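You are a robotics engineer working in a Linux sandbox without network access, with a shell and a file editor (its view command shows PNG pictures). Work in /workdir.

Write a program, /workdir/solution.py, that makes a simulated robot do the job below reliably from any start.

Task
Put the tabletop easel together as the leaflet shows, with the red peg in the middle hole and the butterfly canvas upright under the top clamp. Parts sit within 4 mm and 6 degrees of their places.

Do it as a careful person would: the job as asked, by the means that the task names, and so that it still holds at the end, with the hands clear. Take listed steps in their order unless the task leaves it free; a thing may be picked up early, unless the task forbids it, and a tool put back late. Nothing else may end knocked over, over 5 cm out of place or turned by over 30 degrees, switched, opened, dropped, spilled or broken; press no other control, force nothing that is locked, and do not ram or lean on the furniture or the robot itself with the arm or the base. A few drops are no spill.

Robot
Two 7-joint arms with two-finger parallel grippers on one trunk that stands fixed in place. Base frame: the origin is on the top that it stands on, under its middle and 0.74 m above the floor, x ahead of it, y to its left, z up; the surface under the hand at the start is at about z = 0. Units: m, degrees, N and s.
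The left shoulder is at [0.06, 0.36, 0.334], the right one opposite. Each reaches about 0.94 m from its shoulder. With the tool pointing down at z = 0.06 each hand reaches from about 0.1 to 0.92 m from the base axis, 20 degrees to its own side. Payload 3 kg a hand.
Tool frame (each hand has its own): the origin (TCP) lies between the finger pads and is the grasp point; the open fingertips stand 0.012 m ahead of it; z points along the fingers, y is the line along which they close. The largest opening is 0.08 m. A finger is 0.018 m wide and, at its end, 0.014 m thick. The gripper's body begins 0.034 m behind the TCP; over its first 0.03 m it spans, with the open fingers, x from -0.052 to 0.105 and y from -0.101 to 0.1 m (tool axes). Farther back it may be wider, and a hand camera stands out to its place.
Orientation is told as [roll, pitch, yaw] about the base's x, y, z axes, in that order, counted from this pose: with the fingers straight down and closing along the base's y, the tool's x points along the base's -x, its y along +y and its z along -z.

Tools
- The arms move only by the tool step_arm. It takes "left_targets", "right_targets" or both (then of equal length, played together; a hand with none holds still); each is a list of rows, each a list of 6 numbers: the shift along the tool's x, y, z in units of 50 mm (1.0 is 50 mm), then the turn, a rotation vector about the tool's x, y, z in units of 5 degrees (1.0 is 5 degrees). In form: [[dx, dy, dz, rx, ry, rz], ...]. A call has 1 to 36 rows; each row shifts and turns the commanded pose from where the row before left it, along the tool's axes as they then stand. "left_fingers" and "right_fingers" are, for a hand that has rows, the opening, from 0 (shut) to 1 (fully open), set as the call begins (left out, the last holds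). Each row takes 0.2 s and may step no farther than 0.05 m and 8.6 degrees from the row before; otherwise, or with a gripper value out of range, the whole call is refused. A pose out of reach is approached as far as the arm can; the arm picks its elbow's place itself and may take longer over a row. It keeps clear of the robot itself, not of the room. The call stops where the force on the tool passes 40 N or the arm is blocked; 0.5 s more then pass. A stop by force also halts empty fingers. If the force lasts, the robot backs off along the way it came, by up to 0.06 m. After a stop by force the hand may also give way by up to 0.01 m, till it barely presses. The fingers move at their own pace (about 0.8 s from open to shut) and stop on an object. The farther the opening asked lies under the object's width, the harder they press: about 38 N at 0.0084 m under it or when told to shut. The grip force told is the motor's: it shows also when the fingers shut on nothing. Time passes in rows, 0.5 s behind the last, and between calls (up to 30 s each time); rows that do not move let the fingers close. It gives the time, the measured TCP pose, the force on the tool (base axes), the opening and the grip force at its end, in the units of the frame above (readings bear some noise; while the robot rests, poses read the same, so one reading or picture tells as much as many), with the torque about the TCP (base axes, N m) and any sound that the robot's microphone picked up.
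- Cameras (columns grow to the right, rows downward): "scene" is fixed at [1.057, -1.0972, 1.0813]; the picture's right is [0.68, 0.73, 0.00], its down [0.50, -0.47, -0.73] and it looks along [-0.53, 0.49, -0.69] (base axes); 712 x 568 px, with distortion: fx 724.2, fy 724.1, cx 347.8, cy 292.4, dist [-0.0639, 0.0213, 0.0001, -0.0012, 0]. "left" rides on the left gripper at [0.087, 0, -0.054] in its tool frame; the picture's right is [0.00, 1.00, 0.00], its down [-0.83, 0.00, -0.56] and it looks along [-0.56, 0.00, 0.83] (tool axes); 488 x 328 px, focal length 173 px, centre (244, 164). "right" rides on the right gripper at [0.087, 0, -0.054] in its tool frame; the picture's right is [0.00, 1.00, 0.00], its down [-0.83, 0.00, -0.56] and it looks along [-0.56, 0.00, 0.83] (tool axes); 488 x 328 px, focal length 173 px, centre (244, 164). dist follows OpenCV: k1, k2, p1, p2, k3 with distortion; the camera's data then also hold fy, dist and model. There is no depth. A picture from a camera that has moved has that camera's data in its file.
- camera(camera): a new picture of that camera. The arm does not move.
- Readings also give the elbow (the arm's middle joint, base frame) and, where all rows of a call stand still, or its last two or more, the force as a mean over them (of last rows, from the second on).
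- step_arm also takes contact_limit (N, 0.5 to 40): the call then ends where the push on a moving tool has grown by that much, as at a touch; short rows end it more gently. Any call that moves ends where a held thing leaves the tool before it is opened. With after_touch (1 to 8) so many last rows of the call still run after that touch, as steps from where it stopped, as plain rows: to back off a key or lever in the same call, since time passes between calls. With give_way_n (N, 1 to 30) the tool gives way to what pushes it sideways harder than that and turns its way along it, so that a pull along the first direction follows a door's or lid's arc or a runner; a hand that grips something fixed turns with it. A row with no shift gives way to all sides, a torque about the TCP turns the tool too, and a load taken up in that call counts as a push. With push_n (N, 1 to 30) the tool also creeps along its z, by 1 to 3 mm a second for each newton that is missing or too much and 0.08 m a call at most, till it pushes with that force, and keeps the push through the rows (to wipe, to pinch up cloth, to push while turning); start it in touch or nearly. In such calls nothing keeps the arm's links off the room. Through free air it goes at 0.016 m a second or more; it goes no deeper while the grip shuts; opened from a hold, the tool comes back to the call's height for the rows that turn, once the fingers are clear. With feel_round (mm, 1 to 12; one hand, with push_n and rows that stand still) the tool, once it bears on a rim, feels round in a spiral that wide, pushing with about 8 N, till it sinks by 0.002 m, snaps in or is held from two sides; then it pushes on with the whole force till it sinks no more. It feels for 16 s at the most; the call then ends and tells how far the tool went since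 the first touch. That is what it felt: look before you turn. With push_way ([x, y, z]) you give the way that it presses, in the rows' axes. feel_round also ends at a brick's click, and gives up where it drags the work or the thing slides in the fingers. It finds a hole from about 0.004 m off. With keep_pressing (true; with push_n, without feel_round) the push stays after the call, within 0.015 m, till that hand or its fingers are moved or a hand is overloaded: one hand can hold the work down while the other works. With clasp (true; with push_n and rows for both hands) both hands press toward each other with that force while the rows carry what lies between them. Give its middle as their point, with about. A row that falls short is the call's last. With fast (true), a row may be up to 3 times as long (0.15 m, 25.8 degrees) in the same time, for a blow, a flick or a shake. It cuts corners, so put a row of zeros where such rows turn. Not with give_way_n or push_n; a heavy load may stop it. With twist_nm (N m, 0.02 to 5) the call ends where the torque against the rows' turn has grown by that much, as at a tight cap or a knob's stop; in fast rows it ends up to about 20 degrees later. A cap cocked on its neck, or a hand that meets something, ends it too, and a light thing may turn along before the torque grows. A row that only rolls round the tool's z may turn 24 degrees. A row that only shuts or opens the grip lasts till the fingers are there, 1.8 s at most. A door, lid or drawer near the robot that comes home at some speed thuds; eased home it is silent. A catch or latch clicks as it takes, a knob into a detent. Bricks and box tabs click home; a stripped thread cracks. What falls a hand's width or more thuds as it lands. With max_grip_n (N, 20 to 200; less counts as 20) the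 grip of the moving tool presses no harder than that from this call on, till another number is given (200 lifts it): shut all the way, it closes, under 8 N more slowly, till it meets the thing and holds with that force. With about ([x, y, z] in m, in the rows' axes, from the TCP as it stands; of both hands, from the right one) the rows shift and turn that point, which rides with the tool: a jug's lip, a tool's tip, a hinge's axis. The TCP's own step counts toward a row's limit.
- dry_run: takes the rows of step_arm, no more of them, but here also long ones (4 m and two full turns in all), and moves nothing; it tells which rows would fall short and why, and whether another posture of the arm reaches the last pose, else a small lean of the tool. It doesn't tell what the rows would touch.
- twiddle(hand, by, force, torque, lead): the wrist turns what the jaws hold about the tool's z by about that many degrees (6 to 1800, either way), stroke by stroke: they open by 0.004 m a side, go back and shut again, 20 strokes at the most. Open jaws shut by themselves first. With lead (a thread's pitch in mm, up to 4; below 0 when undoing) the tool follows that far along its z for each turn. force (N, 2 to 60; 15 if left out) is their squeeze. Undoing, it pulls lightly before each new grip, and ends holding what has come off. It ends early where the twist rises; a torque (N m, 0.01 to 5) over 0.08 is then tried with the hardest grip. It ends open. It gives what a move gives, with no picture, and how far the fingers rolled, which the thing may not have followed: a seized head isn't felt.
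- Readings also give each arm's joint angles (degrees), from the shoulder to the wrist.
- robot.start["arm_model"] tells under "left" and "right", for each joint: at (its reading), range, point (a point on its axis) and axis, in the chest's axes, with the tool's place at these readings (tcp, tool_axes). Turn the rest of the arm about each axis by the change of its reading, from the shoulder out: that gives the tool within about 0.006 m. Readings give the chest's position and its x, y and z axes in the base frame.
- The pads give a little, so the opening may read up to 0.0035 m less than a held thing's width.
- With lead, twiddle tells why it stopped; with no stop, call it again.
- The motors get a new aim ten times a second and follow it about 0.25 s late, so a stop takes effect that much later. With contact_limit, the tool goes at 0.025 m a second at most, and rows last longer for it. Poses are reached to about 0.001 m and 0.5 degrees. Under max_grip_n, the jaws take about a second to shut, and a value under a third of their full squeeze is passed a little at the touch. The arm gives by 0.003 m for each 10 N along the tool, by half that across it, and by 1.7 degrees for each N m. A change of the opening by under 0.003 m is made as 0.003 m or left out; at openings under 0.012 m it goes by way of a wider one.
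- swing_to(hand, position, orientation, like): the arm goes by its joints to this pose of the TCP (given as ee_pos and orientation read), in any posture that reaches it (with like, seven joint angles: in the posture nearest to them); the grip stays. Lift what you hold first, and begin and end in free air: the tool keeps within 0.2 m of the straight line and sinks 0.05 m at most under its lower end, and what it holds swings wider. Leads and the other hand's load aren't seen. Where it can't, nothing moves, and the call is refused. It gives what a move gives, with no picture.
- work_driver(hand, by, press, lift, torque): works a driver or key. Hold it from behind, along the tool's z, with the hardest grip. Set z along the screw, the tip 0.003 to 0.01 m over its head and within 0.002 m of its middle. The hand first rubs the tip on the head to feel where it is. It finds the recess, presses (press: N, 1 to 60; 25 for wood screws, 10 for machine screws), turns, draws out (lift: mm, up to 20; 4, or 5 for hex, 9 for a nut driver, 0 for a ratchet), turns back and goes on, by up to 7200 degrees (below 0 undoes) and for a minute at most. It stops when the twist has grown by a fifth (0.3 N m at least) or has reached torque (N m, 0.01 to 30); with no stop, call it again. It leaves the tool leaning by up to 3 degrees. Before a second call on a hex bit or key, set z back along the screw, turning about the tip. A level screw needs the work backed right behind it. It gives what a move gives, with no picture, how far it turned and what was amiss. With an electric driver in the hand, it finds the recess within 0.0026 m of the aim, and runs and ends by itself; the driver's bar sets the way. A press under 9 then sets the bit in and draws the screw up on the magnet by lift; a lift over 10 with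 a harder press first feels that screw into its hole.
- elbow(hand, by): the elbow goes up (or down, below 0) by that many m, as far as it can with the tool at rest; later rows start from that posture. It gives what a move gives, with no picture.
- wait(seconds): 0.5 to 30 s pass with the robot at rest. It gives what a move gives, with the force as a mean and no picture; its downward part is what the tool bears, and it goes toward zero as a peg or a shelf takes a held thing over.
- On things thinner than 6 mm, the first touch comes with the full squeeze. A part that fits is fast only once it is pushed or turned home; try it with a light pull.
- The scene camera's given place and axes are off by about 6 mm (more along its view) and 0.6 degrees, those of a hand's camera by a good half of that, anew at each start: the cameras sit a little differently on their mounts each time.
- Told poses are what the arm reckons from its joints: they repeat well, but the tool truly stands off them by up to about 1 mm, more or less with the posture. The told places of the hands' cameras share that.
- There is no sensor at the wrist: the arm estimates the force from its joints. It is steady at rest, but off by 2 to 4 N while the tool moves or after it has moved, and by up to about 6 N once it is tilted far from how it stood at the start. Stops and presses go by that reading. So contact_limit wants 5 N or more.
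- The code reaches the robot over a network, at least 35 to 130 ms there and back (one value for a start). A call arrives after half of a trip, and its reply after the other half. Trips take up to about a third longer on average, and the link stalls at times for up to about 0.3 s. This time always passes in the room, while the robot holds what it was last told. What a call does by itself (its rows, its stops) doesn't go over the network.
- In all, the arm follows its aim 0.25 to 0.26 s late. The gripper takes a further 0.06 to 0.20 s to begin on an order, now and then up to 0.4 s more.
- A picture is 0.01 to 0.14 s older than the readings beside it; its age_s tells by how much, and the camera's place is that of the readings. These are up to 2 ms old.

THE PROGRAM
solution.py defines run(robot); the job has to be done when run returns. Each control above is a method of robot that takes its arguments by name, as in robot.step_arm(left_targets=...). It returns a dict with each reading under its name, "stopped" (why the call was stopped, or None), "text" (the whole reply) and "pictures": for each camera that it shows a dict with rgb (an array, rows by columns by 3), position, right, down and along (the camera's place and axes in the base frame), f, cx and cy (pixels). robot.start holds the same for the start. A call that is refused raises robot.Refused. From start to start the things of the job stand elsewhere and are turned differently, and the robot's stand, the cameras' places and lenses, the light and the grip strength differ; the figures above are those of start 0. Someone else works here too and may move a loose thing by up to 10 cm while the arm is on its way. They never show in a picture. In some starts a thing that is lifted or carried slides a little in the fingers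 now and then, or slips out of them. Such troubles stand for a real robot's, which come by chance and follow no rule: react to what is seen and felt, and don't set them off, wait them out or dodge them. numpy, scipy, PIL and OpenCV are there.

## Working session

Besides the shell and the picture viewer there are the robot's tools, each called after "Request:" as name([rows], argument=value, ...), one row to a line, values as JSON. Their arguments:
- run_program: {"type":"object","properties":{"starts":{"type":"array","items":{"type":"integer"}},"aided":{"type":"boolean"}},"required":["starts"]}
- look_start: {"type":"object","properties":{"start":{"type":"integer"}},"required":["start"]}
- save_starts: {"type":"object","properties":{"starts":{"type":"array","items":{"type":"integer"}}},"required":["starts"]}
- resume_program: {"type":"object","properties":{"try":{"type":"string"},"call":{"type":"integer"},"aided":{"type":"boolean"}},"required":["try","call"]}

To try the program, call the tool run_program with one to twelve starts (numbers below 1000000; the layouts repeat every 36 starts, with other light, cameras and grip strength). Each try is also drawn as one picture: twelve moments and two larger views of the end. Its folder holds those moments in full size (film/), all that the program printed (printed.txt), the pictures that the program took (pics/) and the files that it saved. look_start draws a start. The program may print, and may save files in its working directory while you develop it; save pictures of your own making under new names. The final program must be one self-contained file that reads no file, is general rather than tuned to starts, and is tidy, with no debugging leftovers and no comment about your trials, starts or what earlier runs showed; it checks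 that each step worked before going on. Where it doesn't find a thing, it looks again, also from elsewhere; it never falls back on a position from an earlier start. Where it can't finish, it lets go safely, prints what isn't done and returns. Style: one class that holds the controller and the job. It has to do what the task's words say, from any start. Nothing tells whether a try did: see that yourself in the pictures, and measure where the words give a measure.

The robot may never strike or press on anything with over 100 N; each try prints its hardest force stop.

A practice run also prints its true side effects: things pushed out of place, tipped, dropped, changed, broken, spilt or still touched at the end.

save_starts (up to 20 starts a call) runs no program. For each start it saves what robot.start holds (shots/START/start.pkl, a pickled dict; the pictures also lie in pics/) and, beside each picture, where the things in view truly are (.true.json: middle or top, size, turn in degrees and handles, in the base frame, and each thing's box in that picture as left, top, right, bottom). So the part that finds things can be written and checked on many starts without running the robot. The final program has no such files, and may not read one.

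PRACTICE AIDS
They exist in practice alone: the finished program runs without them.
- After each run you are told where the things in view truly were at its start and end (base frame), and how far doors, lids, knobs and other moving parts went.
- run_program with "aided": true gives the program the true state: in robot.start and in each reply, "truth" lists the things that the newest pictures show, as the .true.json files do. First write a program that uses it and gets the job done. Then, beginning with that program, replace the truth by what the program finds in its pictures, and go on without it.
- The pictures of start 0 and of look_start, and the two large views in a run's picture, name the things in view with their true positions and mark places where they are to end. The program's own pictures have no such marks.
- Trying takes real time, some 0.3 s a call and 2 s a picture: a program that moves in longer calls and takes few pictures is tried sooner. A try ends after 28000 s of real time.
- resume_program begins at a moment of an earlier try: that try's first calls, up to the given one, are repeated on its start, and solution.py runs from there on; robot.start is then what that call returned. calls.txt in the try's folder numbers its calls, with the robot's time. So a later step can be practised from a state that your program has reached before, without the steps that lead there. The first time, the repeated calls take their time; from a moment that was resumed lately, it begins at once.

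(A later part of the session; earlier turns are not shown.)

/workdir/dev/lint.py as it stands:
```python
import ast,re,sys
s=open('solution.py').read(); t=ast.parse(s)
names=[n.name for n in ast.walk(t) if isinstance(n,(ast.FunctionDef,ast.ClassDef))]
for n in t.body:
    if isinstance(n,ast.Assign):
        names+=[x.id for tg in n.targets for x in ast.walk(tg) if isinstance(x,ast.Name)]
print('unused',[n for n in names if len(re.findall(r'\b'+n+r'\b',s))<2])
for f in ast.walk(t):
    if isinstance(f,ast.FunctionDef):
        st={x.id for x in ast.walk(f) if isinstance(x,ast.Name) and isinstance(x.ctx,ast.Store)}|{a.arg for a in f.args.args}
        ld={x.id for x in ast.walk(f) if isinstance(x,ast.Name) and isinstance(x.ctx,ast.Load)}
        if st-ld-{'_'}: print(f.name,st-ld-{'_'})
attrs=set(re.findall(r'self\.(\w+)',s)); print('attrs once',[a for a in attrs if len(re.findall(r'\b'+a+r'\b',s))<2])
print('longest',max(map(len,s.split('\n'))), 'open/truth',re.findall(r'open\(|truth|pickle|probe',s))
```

Request:
run_program(starts=[312,313,314,315,316,317,318,319,320,321,322,323], aided=true)

```text
start 312: the program ran to its end; ended at 576 s after 251 calls; force stops 0; side effects: none; picture: runs/070_start312/film.png
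truly, at the start (base frame, m): easel foot middle [0.312, -0.623, 0.035], turned -151.0 degrees; easel mast middle [0.32, -0.224, 0.021], turned 162.0 degrees; ledge peg middle [0.423, -0.131, 0.015], turned 72.0 degrees; canvas ledge middle [0.371, -0.324, 0.019], turned 72.0 degrees; butterfly canvas middle [0.277, -0.146, 0.071], turned 72.0 degrees; top clamp middle [0.436, -0.193, 0.018], turned 145.0 degrees; easel parts board middle [0.335, -0.228, 0.01], turned 72.0 degrees
truly, at the end (base frame, m): easel foot middle [0.376, -0.69, 0.035], turned -170.0 degrees; easel mast middle [0.386, -0.741, 0.169], turned -170.0 degrees; ledge peg middle [0.382, -0.721, 0.114], turned -164.0 degrees; canvas ledge middle [0.383, -0.725, 0.135], turned -170.0 degrees; butterfly canvas middle [0.384, -0.732, 0.205], turned -169.0 degrees; top clamp middle [0.388, -0.756, 0.272], turned -170.0 degrees; easel parts board middle [0.335, -0.228, 0.01], turned 72.0 degrees
The easel is put together.
built 6 cpu 154

start 313: the program ran to its end; ended at 430 s after 174 calls; force stops 0; side effects: none; picture: runs/070_start313/film.png
truly, at the start (base frame, m): easel foot middle [0.3, -0.604, 0.035], turned 104.0 degrees; easel mast middle [0.34, -0.236, 0.021], turned -175.0 degrees; ledge peg middle [0.399, -0.11, 0.015], turned 95.0 degrees; canvas ledge middle [0.45, -0.34, 0.019], turned 131.0 degrees; butterfly canvas middle [0.271, -0.182, 0.071], turned 95.0 degrees; top clamp middle [0.412, -0.178, 0.02], turned 95.0 degrees; easel parts board middle [0.355, -0.235, 0.01], turned 95.0 degrees
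truly, at the end (base frame, m): easel foot middle [0.398, -0.691, 0.035], turned -169.0 degrees; easel mast middle [0.407, -0.741, 0.169], turned -169.0 degrees; ledge peg middle [0.404, -0.722, 0.114], turned -164.0 degrees; canvas ledge middle [0.404, -0.725, 0.135], turned -170.0 degrees; butterfly canvas middle [0.405, -0.732, 0.205], turned -169.0 degrees; top clamp middle [0.41, -0.756, 0.272], turned -170.0 degrees; easel parts board middle [0.355, -0.235, 0.01], turned 95.0 degrees
The easel is put together.
built 6 cpu 94

start 314: the program ran to its end; ended at 415 s after 177 calls; force stops 0; side effects: none; picture: runs/070_start314/film.png
truly, at the start (base frame, m): easel foot middle [0.347, -0.625, 0.035], turned 141.0 degrees; easel mast middle [0.33, -0.249, 0.021], turned -179.0 degrees; ledge peg middle [0.396, -0.128, 0.015], turned 91.0 degrees; canvas ledge middle [0.449, -0.346, 0.019], turned -109.0 degrees; butterfly canvas middle [0.264, -0.191, 0.071], turned 91.0 degrees; top clamp middle [0.405, -0.196, 0.02], turned 91.0 degrees; easel parts board middle [0.345, -0.249, 0.01], turned 91.0 degrees
truly, at the end (base frame, m): easel foot middle [0.387, -0.691, 0.035], turned -170.0 degrees; easel mast middle [0.397, -0.742, 0.169], turned -170.0 degrees; ledge peg middle [0.393, -0.722, 0.114], turned -165.0 degrees; canvas ledge middle [0.393, -0.727, 0.135], turned -170.0 degrees; butterfly canvas middle [0.395, -0.734, 0.205], turned -170.0 degrees; top clamp middle [0.4, -0.757, 0.272], turned -169.0 degrees; easel parts board middle [0.345, -0.249, 0.01], turned 91.0 degrees
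The easel is put together.
built 6 cpu 95

start 315: the program ran to its end; ended at 566 s after 281 calls; force stops 0; side effects: none; picture: runs/070_start315/film.png
truly, at the start (base frame, m): easel foot middle [0.347, -0.568, 0.035], turned -73.0 degrees; easel mast middle [0.308, -0.233, 0.021], turned 179.0 degrees; ledge peg middle [0.38, -0.114, 0.015], turned 89.0 degrees; canvas ledge middle [0.386, -0.314, 0.019], turned 89.0 degrees; butterfly canvas middle [0.245, -0.171, 0.071], turned 89.0 degrees; top clamp middle [0.386, -0.182, 0.02], turned 89.0 degrees; easel parts board middle [0.323, -0.233, 0.01], turned 89.0 degrees
truly, at the end (base frame, m): easel foot middle [0.367, -0.688, 0.035], turned -169.0 degrees; easel mast middle [0.376, -0.739, 0.169], turned -169.0 degrees; ledge peg middle [0.372, -0.719, 0.114], turned -164.0 degrees; canvas ledge middle [0.374, -0.723, 0.135], turned -169.0 degrees; butterfly canvas middle [0.375, -0.73, 0.205], turned -169.0 degrees; top clamp middle [0.38, -0.754, 0.272], turned -169.0 degrees; easel parts board middle [0.323, -0.233, 0.01], turned 89.0 degrees; easel leaflet middle [0.044, -0.696, 0.133], turned 105.0 degrees
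Setback: the clamp slipped out of the fingers.
Setback: the clamp slipped out of the fingers.
The easel is put together.
built 6 cpu 125

start 316: the program ran to its end; ended at 437 s after 180 calls; force stops 0; side effects: none; picture: runs/070_start316/film.png
truly, at the start (base frame, m): easel foot middle [0.347, -0.495, 0.035], turned -65.0 degrees; easel mast middle [0.263, -0.176, 0.021], turned 179.0 degrees; ledge peg middle [0.335, -0.058, 0.015], turned 89.0 degrees; canvas ledge middle [0.365, -0.215, 0.019], turned -43.0 degrees; butterfly canvas middle [0.199, -0.114, 0.071], turned 89.0 degrees; top clamp middle [0.198, -0.233, 0.015], turned 110.0 degrees; easel parts board middle [0.278, -0.176, 0.01], turned 89.0 degrees
truly, at the end (base frame, m): easel foot middle [0.32, -0.691, 0.035], turned -170.0 degrees; easel mast middle [0.329, -0.742, 0.169], turned -170.0 degrees; ledge peg middle [0.326, -0.722, 0.114], turned -163.0 degrees; canvas ledge middle [0.326, -0.726, 0.135], turned -170.0 degrees; butterfly canvas middle [0.328, -0.733, 0.205], turned -170.0 degrees; top clamp middle [0.332, -0.756, 0.272], turned -170.0 degrees; easel leaflet middle [0.04, -0.717, 0.133], turned 99.0 degrees
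The easel is put together.
built 6 cpu 98

start 317: the program ran to its end; ended at 466 s after 203 calls; force stops 0; side effects: none; picture: runs/070_start317/film.png
truly, at the start (base frame, m): easel foot middle [0.27, -0.538, 0.035], turned -120.0 degrees; easel mast middle [0.297, -0.171, 0.021], turned -168.0 degrees; ledge peg middle [0.34, -0.039, 0.015], turned 102.0 degrees; canvas ledge middle [0.419, -0.31, 0.019], turned -52.0 degrees; butterfly canvas middle [0.221, -0.125, 0.071], turned 102.0 degrees; top clamp middle [0.373, -0.133, 0.019], turned 26.0 degrees; easel parts board middle [0.311, -0.168, 0.01], turned 102.0 degrees
truly, at the end (base frame, m): easel foot middle [0.354, -0.691, 0.035], turned -170.0 degrees; easel mast middle [0.363, -0.742, 0.169], turned -170.0 degrees; ledge peg middle [0.36, -0.722, 0.114], turned -164.0 degrees; canvas ledge middle [0.36, -0.726, 0.135], turned -170.0 degrees; butterfly canvas middle [0.36, -0.733, 0.205], turned -169.0 degrees; top clamp middle [0.365, -0.756, 0.272], turned -169.0 degrees
Setback: the foot is not where it was.
The easel is put together.
built 6 cpu 108

start 318: the program ran to its end; ended at 438 s after 173 calls; force stops 0; side effects: none; picture: runs/070_start318/film.png
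truly, at the start (base frame, m): easel foot middle [0.298, -0.575, 0.035], turned -30.0 degrees; easel mast middle [0.335, -0.253, 0.021], turned -178.0 degrees; ledge peg middle [0.399, -0.131, 0.015], turned 92.0 degrees; canvas ledge middle [0.449, -0.391, 0.019], turned 179.0 degrees; butterfly canvas middle [0.268, -0.196, 0.071], turned 92.0 degrees; top clamp middle [0.409, -0.198, 0.02], turned 92.0 degrees; easel parts board middle [0.35, -0.253, 0.01], turned 92.0 degrees
truly, at the end (base frame, m): easel foot middle [0.392, -0.691, 0.035], turned -170.0 degrees; easel mast middle [0.402, -0.742, 0.169], turned -170.0 degrees; ledge peg middle [0.398, -0.722, 0.114], turned -164.0 degrees; canvas ledge middle [0.398, -0.726, 0.135], turned -170.0 degrees; butterfly canvas middle [0.4, -0.733, 0.205], turned -169.0 degrees; top clamp middle [0.405, -0.757, 0.272], turned -169.0 degrees; easel parts board middle [0.35, -0.253, 0.01], turned 92.0 degrees
The easel is put together.
built 6 cpu 111

start 319: the program ran to its end; ended at 434 s after 177 calls; force stops 0; side effects: none; picture: runs/070_start319/film.png
truly, at the start (base frame, m): easel foot middle [0.315, -0.546, 0.035], turned 43.0 degrees; easel mast middle [0.282, -0.192, 0.021], turned 173.0 degrees; ledge peg middle [0.365, -0.081, 0.015], turned 83.0 degrees; canvas ledge middle [0.399, -0.257, 0.018], turned 0.0 degrees; butterfly canvas middle [0.225, -0.124, 0.071], turned 83.0 degrees; top clamp middle [0.358, -0.157, 0.02], turned -38.0 degrees; easel parts board middle [0.297, -0.193, 0.01], turned 83.0 degrees; easel leaflet middle [0.009, -0.672, 0.133], turned 85.0 degrees
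truly, at the end (base frame, m): easel foot middle [0.339, -0.692, 0.035], turned -170.0 degrees; easel mast middle [0.349, -0.743, 0.169], turned -170.0 degrees; ledge peg middle [0.345, -0.723, 0.114], turned -163.0 degrees; canvas ledge middle [0.346, -0.727, 0.135], turned -170.0 degrees; butterfly canvas middle [0.346, -0.734, 0.205], turned -169.0 degrees; top clamp middle [0.352, -0.757, 0.272], turned -169.0 degrees; easel leaflet middle [0.009, -0.672, 0.133], turned 85.0 degrees
The easel is put together.
built 6 cpu 99

start 320: the program ran to its end; ended at 502 s after 203 calls; force stops 0; side effects: none; picture: runs/070_start320/film.png
truly, at the start (base frame, m): easel foot middle [0.36, -0.633, 0.035], turned -35.0 degrees; easel mast middle [0.312, -0.208, 0.021], turned 175.0 degrees; ledge peg middle [0.391, -0.095, 0.015], turned 85.0 degrees; canvas ledge middle [0.384, -0.295, 0.019], turned 85.0 degrees; butterfly canvas middle [0.253, -0.143, 0.071], turned 85.0 degrees; top clamp middle [0.393, -0.163, 0.02], turned 85.0 degrees; easel parts board middle [0.327, -0.21, 0.01], turned 85.0 degrees; easel leaflet middle [0.041, -0.769, 0.133], turned 90.0 degrees
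truly, at the end (base frame, m): easel foot middle [0.37, -0.692, 0.035], turned -170.0 degrees; easel mast middle [0.378, -0.743, 0.169], turned -170.0 degrees; ledge peg middle [0.375, -0.723, 0.114], turned -165.0 degrees; canvas ledge middle [0.375, -0.727, 0.135], turned -170.0 degrees; butterfly canvas middle [0.376, -0.734, 0.205], turned -170.0 degrees; top clamp middle [0.381, -0.757, 0.272], turned -169.0 degrees
Setback: the foot is not where it was.
The easel is put together.
built 6 cpu 115

start 321: the program ran to its end; ended at 421 s after 176 calls; force stops 0; side effects: none; picture: runs/070_start321/film.png
truly, at the start (base frame, m): easel foot middle [0.337, -0.609, 0.035], turned 103.0 degrees; easel mast middle [0.336, -0.205, 0.021], turned 174.0 degrees; ledge peg middle [0.417, -0.093, 0.015], turned 84.0 degrees; canvas ledge middle [0.462, -0.29, 0.017], turned -147.0 degrees; butterfly canvas middle [0.278, -0.139, 0.071], turned 84.0 degrees; top clamp middle [0.418, -0.162, 0.02], turned 84.0 degrees; easel leaflet middle [0.079, -0.724, 0.133], turned 91.0 degrees; easel parts board middle [0.351, -0.207, 0.01], turned 84.0 degrees
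truly, at the end (base frame, m): easel foot middle [0.393, -0.69, 0.035], turned -169.0 degrees; easel mast middle [0.403, -0.741, 0.169], turned -169.0 degrees; ledge peg middle [0.399, -0.721, 0.114], turned -164.0 degrees; canvas ledge middle [0.399, -0.725, 0.135], turned -169.0 degrees; butterfly canvas middle [0.402, -0.733, 0.205], turned -169.0 degrees; top clamp middle [0.406, -0.756, 0.272], turned -169.0 degrees; easel leaflet middle [0.079, -0.724, 0.133], turned 91.0 degrees
The easel is put together.
built 6 cpu 92

start 322: the program ran to its end; ended at 433 s after 176 calls; force stops 0; side effects: none; picture: runs/070_start322/film.png
truly, at the start (base frame, m): easel foot middle [0.316, -0.604, 0.035], turned 116.0 degrees; easel mast middle [0.318, -0.252, 0.021], turned -178.0 degrees; ledge peg middle [0.382, -0.129, 0.015], turned 92.0 degrees; canvas ledge middle [0.401, -0.329, 0.019], turned 92.0 degrees; butterfly canvas middle [0.251, -0.195, 0.071], turned 92.0 degrees; top clamp middle [0.392, -0.197, 0.02], turned 92.0 degrees; easel parts board middle [0.333, -0.252, 0.01], turned 92.0 degrees
truly, at the end (base frame, m): easel foot middle [0.375, -0.691, 0.035], turned -170.0 degrees; easel mast middle [0.384, -0.742, 0.169], turned -170.0 degrees; ledge peg middle [0.38, -0.722, 0.114], turned -164.0 degrees; canvas ledge middle [0.381, -0.726, 0.135], turned -170.0 degrees; butterfly canvas middle [0.382, -0.733, 0.205], turned -170.0 degrees; top clamp middle [0.386, -0.757, 0.272], turned -171.0 degrees; easel parts board middle [0.333, -0.252, 0.01], turned 92.0 degrees
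The easel is put together.
built 6 cpu 94

start 323: the program ran to its end; ended at 591 s after 237 calls; force stops 0; side effects: none; picture: runs/070_start323/film.png
truly, at the start (base frame, m): easel foot middle [0.309, -0.63, 0.035], turned 58.0 degrees; easel mast middle [0.32, -0.245, 0.021], turned 173.0 degrees; ledge peg middle [0.403, -0.134, 0.015], turned 83.0 degrees; canvas ledge middle [0.435, -0.307, 0.019], turned 5.0 degrees; butterfly canvas middle [0.263, -0.178, 0.071], turned 83.0 degrees; top clamp middle [0.439, -0.205, 0.018], turned 53.0 degrees; easel parts board middle [0.335, -0.247, 0.01], turned 83.0 degrees
truly, at the end (base frame, m): easel foot middle [0.414, -0.602, 0.035], turned -170.0 degrees; easel mast middle [0.423, -0.653, 0.169], turned -170.0 degrees; ledge peg middle [0.42, -0.633, 0.114], turned -165.0 degrees; canvas ledge middle [0.42, -0.637, 0.135], turned -170.0 degrees; butterfly canvas middle [0.421, -0.644, 0.205], turned -170.0 degrees; top clamp middle [0.426, -0.668, 0.272], turned -170.0 degrees; easel parts board middle [0.335, -0.247, 0.01], turned 83.0 degrees
Setback: the easel is not where it was.
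Setback: the easel is not where it was.
The easel is put together.
built 6 cpu 140
```

```bash
cd /workdir && cat dev/final.sh && dev/final.sh; python3 dev/lint.py; cp solution.py dev/final_v3.py; wc solution.py; ls runs | tail -5
```

```text
#!/bin/bash
cd /workdir; cat dev/core.py dev/job.py > dev/easel.py
python3 - <<'P'
import re
s=open('dev/easel.py').read()
s=s.replace("    def probe(self, text):\n        pass\n\n","")
s=re.sub(r"\n +self\.probe\(.*\)(?=\n)","",s)
s=s.replace("            for name in STEPS[len(self.built):]:\n                self.build(name)","            for name in STEPS:\n                self.build(name)")
assert 'probe' not in s
open('solution.py','w').write(s)
P
python3 -m py_compile solution.py; python3 -m pyflakes solution.py; wc solution.py
 1441 11112 85396 solution.py
unused ['__init__']
attrs once []
longest 143 open/truth []
 1441 11112 85396 solution.py
070_start319
070_start320
070_start321
070_start322
070_start323
python3.13: No module named pyflakes
```

```bash
cd /workdir && sed -n 1,480p solution.py
```

```text
"""Puts the tabletop easel together with the right arm, guided by its hand camera.

The order is the leaflet's: foot, mast, peg, ledge, canvas, clamp. Each part is found by fitting its edges to
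the pictures, measured again in the fingers and looked at once it is let go. The left arm stays parked, unless
the canvas has fallen flat and both hands are needed to stand it up.

Lengths are in mm and angles in degrees. A pose is a 4x4 matrix, and a box is the 4x4 matrix
that maps the cube [-1, 1]^3 onto it. In a part's frame x is its width, -y its front and z up.
"""
import contextlib
import itertools

import cv2
import numpy as np
from numpy.linalg import inv, norm
from scipy.spatial.transform import Rotation


def move(x=0.0, y=0.0, z=0.0):
    pose = np.eye(4)
    pose[:3, 3] = x, y, z
    return pose


def turn(axes, degrees):
    pose = np.eye(4)
    pose[:3, :3] = Rotation.from_euler(axes, degrees, degrees=True).as_matrix()
    return pose


def twist(six):
    """The pose for a shift and a rotation vector."""
    pose = move(*six[:3])
    pose[:3, :3] = Rotation.from_rotvec(six[3:], degrees=True).as_matrix()
    return pose


def untwist(pose):
    return np.r_[pose[:3, 3], Rotation.from_matrix(pose[:3, :3]).as_rotvec(degrees=True)]


def apply(pose, points):
    return np.asarray(points) @ pose[:3, :3].T + pose[:3, 3]


def bearing(pose):
    return np.degrees(np.arctan2(pose[1, 0], pose[0, 0]))


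def pointing(point, into, ahead, tilt):
    """The tool at a point: its fingers point along into, tilted towards ahead, the side that its camera is on."""
    pose = move(*point)
    pose[:3, :3] = np.c_[ahead, np.cross(into, ahead), into]
    return pose @ turn('y', tilt)


def levelled(pose, column):
    """The pose turned about its origin so that one of its axes comes level."""
    axis, origin = pose[:3, column], move(*pose[:3, 3])
    return origin @ twist(np.r_[0, 0, 0, np.degrees(np.cross(axis, axis * (1, 1, 0)))]) @ inv(origin) @ pose


def blocks(*spans):
    """Boxes from spans (x0, x1, y0, y1, z0, z1)."""
    return np.array([move(*np.add(s[::2], s[1::2]) / 2) @ np.diag([*np.abs(np.subtract(s[1::2], s[::2])) / 2, 1])
                     for s in spans]).reshape(-1, 4, 4)


def collar(half, front, back, low, high):
    """Four boxes round the hole that takes the mast."""
    x, y = 12.4, 8.4
    return blocks((-half, -x, front, back, low, high), (x, half, front, back, low, high),
                  (-x, x, front, -y, low, high), (-x, x, y, back, low, high))


X, Y, Z = np.eye(3)
DOWN = turn('y', 180)
LENS = np.array([87, 0, -54])
STEPS = ('foot', 'mast', 'peg', 'ledge', 'canvas', 'clamp')
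SOCKET, SOCKET_DEPTH = move(0, 28.5, 66.2) @ turn('x', -12), 40
MAST, HOLES = 290, (62, 88, 114)
SHAPES = {
    'foot': np.r_[blocks((-87, -63, -95, 95, 0, 18.3), (63, 87, -95, 95, 0, 18.3), (-63, 63, -85.6, -61.3, 0, 16.5),
                         (-63, 63, -11.6, 56.4, 0, 16.5)), SOCKET @ collar(28, -20, 20, -56, 0)],
    'mast': blocks((-12, 12, -8, 8, 0, MAST - 3.5), (-9.5, 9.5, -5.5, 5.5, MAST - 3.5, MAST)),
    'peg': blocks((-6, 6, -18, 0, -6, 6), (-2.5, 2.5, 0, 20, -2.5, 2.5)),
    'ledge': np.r_[collar(24, -36, 19, 0, 18), blocks((-75, -24, -36, -3.8, 0, 18), (24, 75, -36, -3.8, 0, 18),
                                                      (-75, 75, -36, -29.6, 18, 25))],
    'canvas': blocks((-65, 65, -8.5, 8.5, 0, 130)),
    'clamp': np.r_[collar(26, -36, 19, 0, 18), blocks((-26, 26, -36, -29.6, -7, 0))],
    'board': blocks((-170, 170, -105, 105, 0, 6)),
    'leaflet': move(0, -96, 0) @ turn('x', -19.5) @ blocks((-210, 210, 0, 3, 0, 281)),
}
MIDDLES = {'foot': (0, 0, 10), 'mast': (0, 0, 145), 'peg': (0, -5, 0), 'ledge': (0, -15, 9), 'canvas': (0, 0, 65),
           'clamp': (0, -8.5, 9), 'board': (0, 0, 3), 'leaflet': (0, -96, 0)}
# The rests, rails and cradle on the parts board.
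FIXTURES = blocks((-118, -108, -2, 32, 6, 13), (108, 118, -2, 32, 6, 13), (15, 105, 62, 98, 6, 20),
                  (32, 39, -78, -37, 6, 14), (64, 71, -78, -37, 6, 14), (104, 136, -72, -59, 6, 9))
TABLE = blocks((-500, 1200, -1200, 1200, -100, 0))
# The trunk, the arms' bases, the furniture beyond the table and the wall on the left.
ROOM = blocks((-22, 22, -22, 22, 0, 1200), (-130, 75, -48, 48, 0, 110), (-90, 140, -450, -270, 0, 200),
              (-90, 140, 270, 450, 0, 200), (440, 1000, 100, 700, -700, 200), (-500, 1200, 490, 900, -700, 1500))
# Balls that stand for an arm: a place along its joints, a joint and a step aside along its axis, and the radius.
BALLS = np.array([(1, 1, -75, 65), (1, 1, 75, 65), (1.5, 1, 0, 60), (2, 3, 0, 60), (3, 3, -55, 58), (3, 3, 55, 58), (3.2, 5, 0, 65),
                  (3.4, 5, 0, 65), (3.6, 5, 0, 65), (3.8, 5, 0, 65), (4, 5, 0, 70), (3.75, 5, 70, 42), (4, 5, 75, 52)])
HAND = blocks((-20, 20, -102, 102, -50, -36), (-32, 32, -102, 102, -104, -50), (-52, -28, -16, 16, -85, -47))
WRIST = np.r_[blocks((-44, 44, -44, 44, -290, -104), (-35, 35, -95, -44, -160, -110), (28, 85, -10, 10, -100, -70)),
              move(93, 0, -68.5) @ turn('y', -34) @ blocks((-12, 12, -14, 14, -17, 17))]
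# Each part's host, and its place on the host. The mast leans back as far as its socket lets it.
SAG = move(z=20) @ turn('x', -0.9) @ move(z=-20)
PLACES = {'mast': ('foot', SOCKET @ move(z=-SOCKET_DEPTH)), 'peg': ('mast', move(0, -8, HOLES[1])),
          'ledge': ('mast', move(z=HOLES[1] + 8.5)), 'canvas': ('ledge', move(0, -17.5, 18)),
          'clamp': ('mast', move(z=HOLES[1] + 8.5 + 18 + 130))}
# How each thing lies at first, and a mix of red, green and blue in which its top stands out.
RESTS = {'foot': move(), 'board': move(), 'leaflet': move(), 'mast': move(145, 0, 21) @ turn('zy', (-90, -90)),
         'peg': move(z=14.5), 'ledge': move(z=6), 'clamp': move(z=12), 'canvas': move(z=6)}
# The ways in which a fallen part may come to rest: turns about x and y, and the height of what it lies on.
FALLS = {'foot': [(0, 0, 3)], 'mast': [(90, 0, 3), (0, 90, 3), (90, 0, 18), (0, 90, 18)], 'peg': [(0, 0, 3), (90, 0, 3)],
         'ledge': [(x, 0, 3) for x in (0, 180, 90, -90)] + [(0, 0, 18)],
         'canvas': [(x, 0, 3) for x in (0, 25, 45, 62, 74, 82, 90)] + [(90, 0, 20)],
         'clamp': [(x, 0, 3) for x in (0, 180, 90, -90)] + [(0, 90, 3), (0, -90, 3)]}
# The turns that leave the canvas's outline as it is.
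TWINS = {'canvas': [move(z=65) @ turn('yz', (a, b)) @ move(z=-65) for a in (0, 90, 180, 270) for b in (0, 180)]}
# Where a part can be held however it lies: a point, the axis along which the fingers close, and the width.
HOLDS = {'foot': [], 'mast': [((0, 0, z), axis, width) for z in (100, 145, 190) for axis, width in ((X, 24), (Y, 16))],
         'peg': [((0, -9, 0), X, 17), ((0, -9, 0), Z, 17)], 'canvas': [((x, 0, z), Y, 17) for x in (-48, 48) for z in (17, 113)],
         'ledge': [((0, 8, 9), X, 48), ((0, -8.5, 9), Y, 55)]
         + [(point, axis, width) for x in (-50, 50) for point, axis, width in (((x, -19.9, 9), Y, 32.2), ((x, -33, 12.5), Z, 25))],
         'clamp': [((0, -8.5, 9), X, 52), ((0, -8.5, 9), Y, 55), ((0, 10, 9), Z, 18)]}
# Level spots on and beside the board, in its frame.
SPOTS = (-40, -20, 6), (-255, -40, 0), (255, -10, 0), (255, 60, 0)
BERTHS = {'mast': move(0, 15) @ turn('z', 180), 'peg': move(120, -55), 'canvas': move(60, 80)}
TINTS = {'peg': [(0.6, -0.9, 0.3)], 'board': [(-1, 0, 1)], 'leaflet': [(-0.5, 0, 1)]}
WOOD = [(1, 0, -1), (0.33, 0.33, 0.33)]
TABLE_TOP, TABLE_BACK = (100, 580, -900, 180), (-150, 250, -950, -500)
# Camera places for the survey, each with the hand's heading and pitch.
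OUTLOOKS = (((420, -550, 330), -95, 15), ((350, -580, 380), -10, 20), ((400, -620, 320), 70, 15),
            ((420, -270, 320), 95, 15), ((370, -260, 380), 10, 20), ((420, -120, 330), -55, 15))
SEEDS = np.array([[a, -10, 0, 120, b, 60, c] for a in (-40, 30) for b in (-70, 0, 70) for c in (-150, -45, 60)], float)
PARKED = move(550, 170, 550) @ DOWN, np.array([22.0, 0, 0, 85, 0, 95, 22])
HOVER, HINGE, BESIDE, LEAN, CORNER = 60, 120, 6, 15, np.array([12, 8])
TILTS, TRIES, SEEN = np.arange(-45, 53, 7.5), 12, 0.36


class Easel:
    """The arm's controller, its sight and the job."""

    def __init__(self, robot):
        self.robot = robot
        self.edges = {name: self.outline(name) for name in SHAPES}
        self.poses, self.built = {}, []
        self.target = self.held = self.in_hand = self.held_width = self.pickup = None
        self.misses = self.fumbles = 0
        self.easel_lost = self.butterfly_seen = self.clasp_failed = False
        self.random = np.random.default_rng(0)
        self.reply = robot.start
        self.use('right')
        picture = robot.start['pictures']['right']
        camera = move(*np.multiply(picture['position'], 1000))
        camera[:3, :3] = Rotation.from_matrix(np.c_[picture['right'], picture['down'], picture['along']]).as_matrix()
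        self.mount = inv(self.tool) @ camera

    # ---- The arm's model

    def use(self, hand):
        """Makes this the arm that is moved and planned for. The other one stands still and is kept clear of."""
        self.load_arm('left' if hand == 'right' else 'right')
        self.other_arm = self.limbs(self.joints)
        self.load_arm(hand)

    def load_arm(self, hand):
        start, self.hand = self.robot.start, hand
        self.read(self.reply)
        self.aim, model = self.tool, start['arm_model'][hand]
        chest = move(*np.multiply(start['chest position'], 1000))
        chest[:3, :3] = np.transpose(start['chest axes'])
        self.zero, self.limits = np.array(model['at']), np.array(model['range'])
        self.pivots = apply(chest, np.multiply(model['point'], 1000))
        self.axes = np.array(model['axis']) @ chest[:3, :3].T
        self.axes /= norm(self.axes, axis=1, keepdims=True)
        self.flange = chest @ move(*np.multiply(model['tcp'], 1000))
        self.flange[:3, :3] = Rotation.from_matrix(chest[:3, :3] @ np.transpose(model['tool_axes'])).as_matrix()

    def forward(self, postures):
        """Tool poses, joint places and joint axes for rows of joint angles."""
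        count = len(postures)
        spins = Rotation.from_rotvec(((postures - self.zero)[..., None] * self.axes).reshape(-1, 3), degrees=True)
        spins = spins.as_matrix().reshape(count, 7, 3, 3)
        link = np.tile(np.eye(4), (count, 1, 1))
        points, axes = np.empty((2, count, 7, 3))
        for i in range(7):
            points[:, i], axes[:, i] = link[:, :3, :3] @ self.pivots[i] + link[:, :3, 3], link[:, :3, :3] @ self.axes[i]
            link[:, :3, :3] = link[:, :3, :3] @ spins[:, i]
            link[:, :3, 3] = points[:, i] - link[:, :3, :3] @ self.pivots[i]
        return link @ self.flange, points, axes

    def strain(self, postures):
        """How awkward postures are, and the slope of that."""
        low = np.maximum(35 - (postures - self.limits[:, 0]), 0)
        high = np.maximum(35 - (self.limits[:, 1] - postures), 0)
        weights = np.array([0.3, 0, 1, 0, 0.4, 0, 0]) / 90 ** 2
        return (((low ** 2 + high ** 2) / 400 + weights * postures ** 2).sum(1),
                2 * ((high - low) / 400 + weights * postures))

    def inverse(self, pose, postures, steps=40):
        """Easy postures that reach the pose, each found from one of those given, and which of them do reach it."""
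        for step in range(steps):
            tools, points, axes = self.forward(postures)
            twists = Rotation.from_matrix(pose[:3, :3] @ tools[:, :3, :3].transpose(0, 2, 1)).as_rotvec()
            error = np.c_[(pose[:3, 3] - tools[:, :3, 3]) / 250, twists]
            jacobian = np.concatenate([np.cross(axes, tools[:, None, :3, 3] - points) / 250, axes], axis=2)
            solver = jacobian @ inv(jacobian.transpose(0, 2, 1) @ jacobian + 0.005 * np.eye(6))
            ease = -np.clip(3 * self.strain(postures)[1], -0.1, 0.1) * (step < steps - 6)
            change = ease + (solver @ (error - (ease[:, None] @ jacobian)[:, 0])[..., None])[..., 0]
            change *= np.minimum(1, 0.4 / (np.abs(change).max(1, keepdims=True) + 1e-9))
            postures = np.clip(postures + np.degrees(change), self.limits[:, 0] + 4, self.limits[:, 1] - 4)
        return postures, np.abs(error).max(1) < 0.003

    # ---- Clearance

    @staticmethod
    def gaps(boxes, others):
        """For each box a lower bound of its distance from the others, by separating axes."""
        a, b = boxes.reshape(-1, 4, 4), others
        faces = b[:, :3, :3] / norm(b[:, :3, :3], axis=1, keepdims=True)
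        apart = (np.abs(np.einsum('ijk,jkl->ijl', a[:, None, :3, 3] - b[:, :3, 3], faces)) - norm(b[:, :3, :3], axis=1)
                 - np.abs(a[:, None, :3, :3].transpose(0, 1, 3, 2) @ faces).sum(2)).max(2)
        i, j = np.nonzero(apart < 30)
        u, v = a[i, :3, :3].transpose(0, 2, 1), b[j, :3, :3].transpose(0, 2, 1)
        axes = np.concatenate([u, v, np.cross(u[:, :, None], v[:, None]).reshape(-1, 9, 3) + 1e-9], axis=1)
        axes /= norm(axes, axis=2, keepdims=True)
        spread = np.abs(axes @ np.concatenate([u, v], axis=1).transpose(0, 2, 1)).sum(2)
        apart[i, j] = (np.abs(axes @ (a[i, :3, 3] - b[j, :3, 3])[..., None])[..., 0] - spread).max(1)
        return apart.min(1).reshape(boxes.shape[:-2])

    @staticmethod
    def fingers(inner, outer):
        """The room that the fingers take between two openings."""
        return blocks(*[(-x, x, side * inner / 2, side * (outer / 2 + thick), low, high) for side in (-1, 1)
                        for x, thick, low, high in ((9, 14, -8, 12), (10, 20, -22, -8), (11, 26, -36, -22))])

    def obstacles(self, *without):
        boxes = [self.other_arm, TABLE, ROOM] + [pose @ SHAPES[name] for name, pose in self.poses.items() if name not in (*without, self.held)]
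        if 'board' in self.poses:
            boxes.append(self.poses['board'] @ FIXTURES)
        return np.concatenate(boxes)

    def balls(self, postures):
        """The middles of the arm's balls, as poses. The left arm is the mirror image of the right."""
        _, points, axes = self.forward(postures)
        shares, aside = np.maximum(1 - np.abs(BALLS[:, :1] - np.arange(7)), 0), BALLS[:, 2:3] * (1 if self.hand == 'right' else -1)
        balls = np.tile(np.eye(4), (len(points), len(BALLS), 1, 1))
        balls[..., :3, 3] = shares @ points + aside * axes[:, BALLS[:, 1].astype(int)]
        return balls

    def limbs(self, posture):
        """Boxes that stand for the arm from its shoulder to its fingertips."""
        cubes = self.balls(posture[None])[0] @ blocks(*np.outer(BALLS[:, 3], (-1, 1) * 3))
        return np.r_[cubes, self.forward(posture[None])[0][0] @ np.r_[HAND, WRIST, self.fingers(0, 80)]]

    def arm_gaps(self, postures, obstacles):
        """The clearance of elbow and forearm from the obstacles and from the wall behind them."""
        balls, radii = self.balls(postures)[:, BALLS[:, 0] >= 3], BALLS[BALLS[:, 0] >= 3, 3]
        return (np.minimum(self.gaps(balls, obstacles), balls[..., 0, 3] + 215) - radii).min(1)

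    def posture(self, poses, obstacles, seeds=SEEDS):
        """The cost of following the poses in turn, and the best posture to begin in."""
        first = postures = seeds
        cost = np.zeros(len(seeds))
        for index, pose in enumerate(poses):
            before = postures
            postures, reached = self.inverse(pose, before, 20 if index else 40)
            if index:
                reached &= np.abs(postures - before).max(1) < 70
            else:
                first = postures
            cost += np.where(reached, self.strain(postures)[0], np.inf) / len(poses)
            cost += np.where(self.arm_gaps(postures, obstacles) > 5, 0, np.inf)
            if np.isinf(cost).all():
                break
        cost += 0.1 * (((first - self.joints) / 90) ** 2).sum(1)
        return cost.min(), first[cost.argmin()]

    # ---- Motion

    def read(self, reply):
        self.reply = reply
        self.tool = move(*np.multiply(reply[f'{self.hand}_ee_pos'], 1000)) @ turn('xyz', reply[f'{self.hand}_orientation']) @ DOWN
        self.joints = np.array(reply[f'{self.hand}_joint angles'])
        self.opening = reply[f'{self.hand}_grip_width'] * 1000

    def accept(self, reply, aim):
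        """Takes in the reply to a move that aimed the tool at a pose, and returns why it was stopped, if it was."""
        self.read(reply)
        self.aim = self.tool if reply['stopped'] else aim @ twist(0.3 * untwist(inv(aim) @ self.tool))
        if self.held and self.opening < self.held_width - 5:
            name, self.held = self.held, None
            self.poses.pop(name)
            raise RuntimeError(f'the {name} slipped out of the fingers')
        return reply['stopped']

    def swing(self, pose, posture):
        """Moves the arm by its joints, and tells whether it found a way."""
        angles = Rotation.from_matrix((pose @ DOWN)[:3, :3]).as_euler('xyz', degrees=True)
        try:
            reply = self.robot.swing_to(hand=self.hand, position=(pose[:3, 3] / 1000).tolist(), orientation=angles.tolist(),
                                        like=[float(angle) for angle in posture])
        except self.robot.Refused:
            return False
        if self.accept(reply, pose):
            raise RuntimeError(f'the {self.hand} arm was stopped on its way')
        return True

    @staticmethod
    def rows(poses):
        return [(untwist(inv(a) @ b) / (50, 50, 50, 5, 5, 5)).round(6).tolist() for a, b in zip(poses, poses[1:])]

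    @staticmethod
    def line(start, end, step, angle=6):
        """Poses on the straight way from one to another, the last included, at most a step and an angle apart."""
        way = untwist(inv(start) @ end)
        count = int(max(norm(way[:3]) / step, norm(way[3:]) / angle)) + 1
        return [start @ twist(way * (k + 1) / count) for k in range(count)]

    def step(self, **arguments):
        try:
            self.read(self.robot.step_arm(**arguments))
        except self.robot.Refused as refusal:
            raise RuntimeError(f'the arm refused a move: {refusal}') from refusal
        return self.reply

    def follow(self, poses, **options):
        """Steps the tool through poses, a row for each, and returns why it was stopped, if it was."""
        rows = self.rows([self.aim, *poses])
        for k in range(0, len(rows), 36):
            if self.accept(self.step(**{f'{self.hand}_targets': rows[k:k + 36]}, **options), poses[:k + 36][-1]):
                return self.reply['stopped']
        return ''

    def slide(self, goal, step=20.0, touch=None, about=(0, 0, 0)):
        """Moves a point of the tool straight to the goal, so many mm a row, and tells whether it was stopped."""
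        start, way = self.aim @ move(*about), untwist(inv(self.aim @ move(*about)) @ goal @ move(*about))
        count = int(max(norm(goal[:3, 3] - self.aim[:3, 3]) / step, norm(way[3:]) / 6)) + 1
        poses = [start @ twist(way * (k + 1) / count) @ inv(move(*about)) for k in range(count)]
        stopped = self.follow(poses, **({'contact_limit': touch} if touch else {}))
        if "row's line" in stopped:
            share = apply(inv(start) @ self.tool, about) @ way[:3] / (way[:3] @ way[:3] + 1e-6)
            self.aim = start @ twist(way * share) @ inv(move(*about))
        return bool(stopped)

    def jaws(self, opening):
        self.follow([self.aim], **{f'{self.hand}_fingers': min(opening / 80, 1.0)})

    def hand_gaps(self, tools, obstacles):
        """The clearance of the hand and its load at each tool pose."""
        body = [HAND, WRIST, self.fingers(self.opening, self.opening)]
        if self.held:
            body.append(self.in_hand @ SHAPES[self.held])
        return self.gaps(np.array(tools)[:, None] @ np.concatenate(body), obstacles).min(1)

    def open_air(self, pose, obstacles):
        """The lowest pose straight above this one where the hand and its load have room to swing."""
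        poses = [move(z=rise) @ pose for rise in range(0, 220, 10)]
        gaps = self.hand_gaps(poses, obstacles)
        passable = np.minimum.accumulate(gaps) > min(gaps[0], 4) - 1
        return poses[np.argmax(np.minimum(gaps, 25) * passable)]

    @staticmethod
    def between(start, end, step):
        """Postures on the way from one to another, the last included, at most a step apart."""
        return np.linspace(start, end, int(norm(end - start) / step) + 2)[1:]

    def rate(self, stops, obstacles):
        """The cost of a route, and by what share it lacks clearance. A load should stay low and well inside the table."""
        postures = np.concatenate([stops[:1]] + [self.between(a, b, 4) for a, b in zip(stops, stops[1:])])
        tools = self.forward(postures)[0]
        gaps = np.minimum(self.hand_gaps(tools, obstacles), self.arm_gaps(postures, obstacles) + 20)
        near_ends = np.minimum(gaps[[0, -1]] - 2, 18) + 0.6 * norm(postures[:, None] - stops[[0, -1]], axis=2)
        wanted = np.minimum(near_ends.min(1), {None: 45, 'foot': 25}.get(self.held, 35))
        lack = np.maximum((wanted - gaps) / np.maximum(wanted, 15), 0)
        exposure = np.full(len(tools), 40.0)
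        if self.held:
            boxes = (tools @ self.in_hand)[:, None] @ SHAPES[self.held]
            stray = (np.abs(boxes[..., 0, 3] - self.poses['board'][0, 3] + 15) + np.abs(boxes[..., 0, :3]).sum(2)).max(1)
            exposure += boxes[:, 0, 2, 3] + 0.007 * stray ** 2
        return 10 * lack.max() + lack.sum() + exposure.sum() / 1000, lack.max()

    def route(self, start, end, obstacles):
        """Postures that lead clear of everything from one posture to another, found by shifting stops on the way."""
        def shifted(posture, shift, spin=(0, 0, 0)):
            return self.inverse(move(*shift) @ self.forward(posture[None])[0][0] @ twist((0, 0, 0, *spin)), posture[None], 10)[0][0]

        stops = np.array([start + share * (end - start) for share in (0, 0.15, 0.5, 0.8, 1)])
        cost, lack = self.rate(stops, obstacles)
        if lack < 0.05 and not self.held:
            return [start, end]
        places, straight = self.forward(stops)[0][:, :3, 3], stops
        for x, z in itertools.product((0, 45, 90), (60, 110, 170)):
            lane = [(self.poses['board'][0, 3] + x - places[k, 0] if self.held else 0, 0, z - places[k, 2]) for k in (1, 2, 3)]
            tried = np.array([start, *map(shifted, straight[1:4], lane), end])
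            cost, lack, stops = min((cost, lack, stops), (*self.rate(tried, obstacles), tried), key=lambda option: option[0])
        for trial in range(600):
            tried, (first, last) = stops.copy(), np.sort(self.random.integers(1, 4, 2))
            shift = self.random.normal(0, self.random.choice((15, 40, 120)), 3)
            spin = self.random.normal(0, self.random.choice((0, 12)), 3)
            tried[first:last + 1] = [shifted(stop, shift, spin) for stop in stops[first:last + 1]]
            cost, lack, stops = min((cost, lack, stops), (*self.rate(tried, obstacles), tried), key=lambda option: option[0])
            if lack < 0.1 + trial / 1200 and trial >= (350 if self.held else 80):
                return stops
        raise RuntimeError('no clear way was found')

    def advance(self, start, end):
        """Takes the arm from one posture to the next: a load in slow rows, the empty hand in a swing."""
        tools = self.forward(self.between(start, end, 2))[0]
        if self.held or not self.swing(tools[-1], end):
            if 'force' in self.follow(tools):
                raise RuntimeError('the hand met something on its way')
            if np.abs(self.joints - end).max() > 12 or norm((self.tool - tools[-1])[:3, 3]) > 8:
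                self.swing(tools[-1], end)
        if norm((self.tool - tools[-1])[:3, 3]) > 15:
            raise RuntimeError('the arm fell short on its way')

    def travel(self, pose, posture=None):
        """Rises to open air, moves the arm over and comes down to the pose."""
        obstacles = self.obstacles()
        if posture is None:
            cost, posture = self.posture([pose], obstacles)
            if np.isinf(cost):
                raise RuntimeError('a pose is out of reach')
        raised, above = self.open_air(self.aim, obstacles), self.open_air(pose, obstacles)
        if raised[2, 3] > self.aim[2, 3] + 1:
            self.slide(raised)
        stops = self.route(self.joints, self.inverse(above, posture[None])[0][0], obstacles)
        stops = [stops[0], *np.concatenate([self.between(a, b, 70) for a, b in zip(stops, stops[1:])])]
        for start, end in zip(stops, stops[1:]):
            self.advance(start, end)
        if above[2, 3] > pose[2, 3] + 1 and self.slide(pose, touch=8):
            raise RuntimeError('the hand met something on its way down')

    # ---- Sight

    @staticmethod
    def outline(name):
        """Points along a thing's bevelled edges, each with the normals of the two faces that meet there."""
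        def spoke(k):
            return np.array([np.cos(k * np.pi / 12), 0, np.sin(k * np.pi / 12)])

        def rim(radius, y, z, face, sense=1, step=1):
            return [(radius * spoke(k) + (0, y, z), face * Y, sense * spoke(k)) for k in np.arange(0, 24, step)]

        if name == 'peg':
            sides = [((8.5 if y < 0 else 3.75) * spoke(k) + y * Y, spoke(k - 0.5), spoke(k + 0.5))
                     for k in range(24) for y in np.arange(-16.5, 16, 1.5)]
            return np.array(rim(8.7, -17.3, 0, -1, step=0.4) + rim(8.7, 0, 0, 1, step=0.4) + rim(2.6, 20, 0, 1, step=3) + sides)
        found, unit = [], inv(SHAPES[name])
        for box, axis, s, t in itertools.product(SHAPES[name], range(3), (-1, 1), (-1, 1)):
            u, v, w = box[:3, axis], s * box[:3, (axis + 1) % 3], t * box[:3, (axis + 2) % 3]
            count = int(norm(u)) + 1
            points = box[:3, 3] + v + w + np.outer((2 * np.arange(count) + 1) / count - 1, u)
            v, w = v / norm(v), w / norm(w)
            for side in (v - w, w - v, v + w):
                local = (points + 0.2 * side) @ unit[:, :3, :3].transpose(0, 2, 1) + unit[:, None, :3, 3]
                points = points[~(np.abs(local) <= 1).all(2).any(0)]
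            found += [(point - 0.25 * (v + w), v, w) for point in points]
        if name == 'mast':
            for z, side in itertools.product(HOLES, (-1, 1)):
                found += rim(4, 8 * side, z, side, -1)
        return np.array(found)

    @staticmethod
    def hidden(boxes, points, eye):
        unit = inv(boxes)
        spin, length = unit[:, :3, :3].transpose(0, 2, 1), norm(eye - points, axis=1)
        start, way = points @ spin + unit[:, None, :3, 3], (eye - points) / length[:, None] @ spin + 1e-12
        enter, leave = ((-np.sign(way) - start) / way).max(2), ((np.sign(way) - start) / way).min(2)
        return (np.minimum(leave, length) - np.maximum(enter, 0) > 0.4).any(0)

    def look(self):
        picture = self.robot.camera(camera='right')['pictures']['right']
        hand = np.r_[HAND, self.fingers(self.opening - 2, self.opening + 4)]
```

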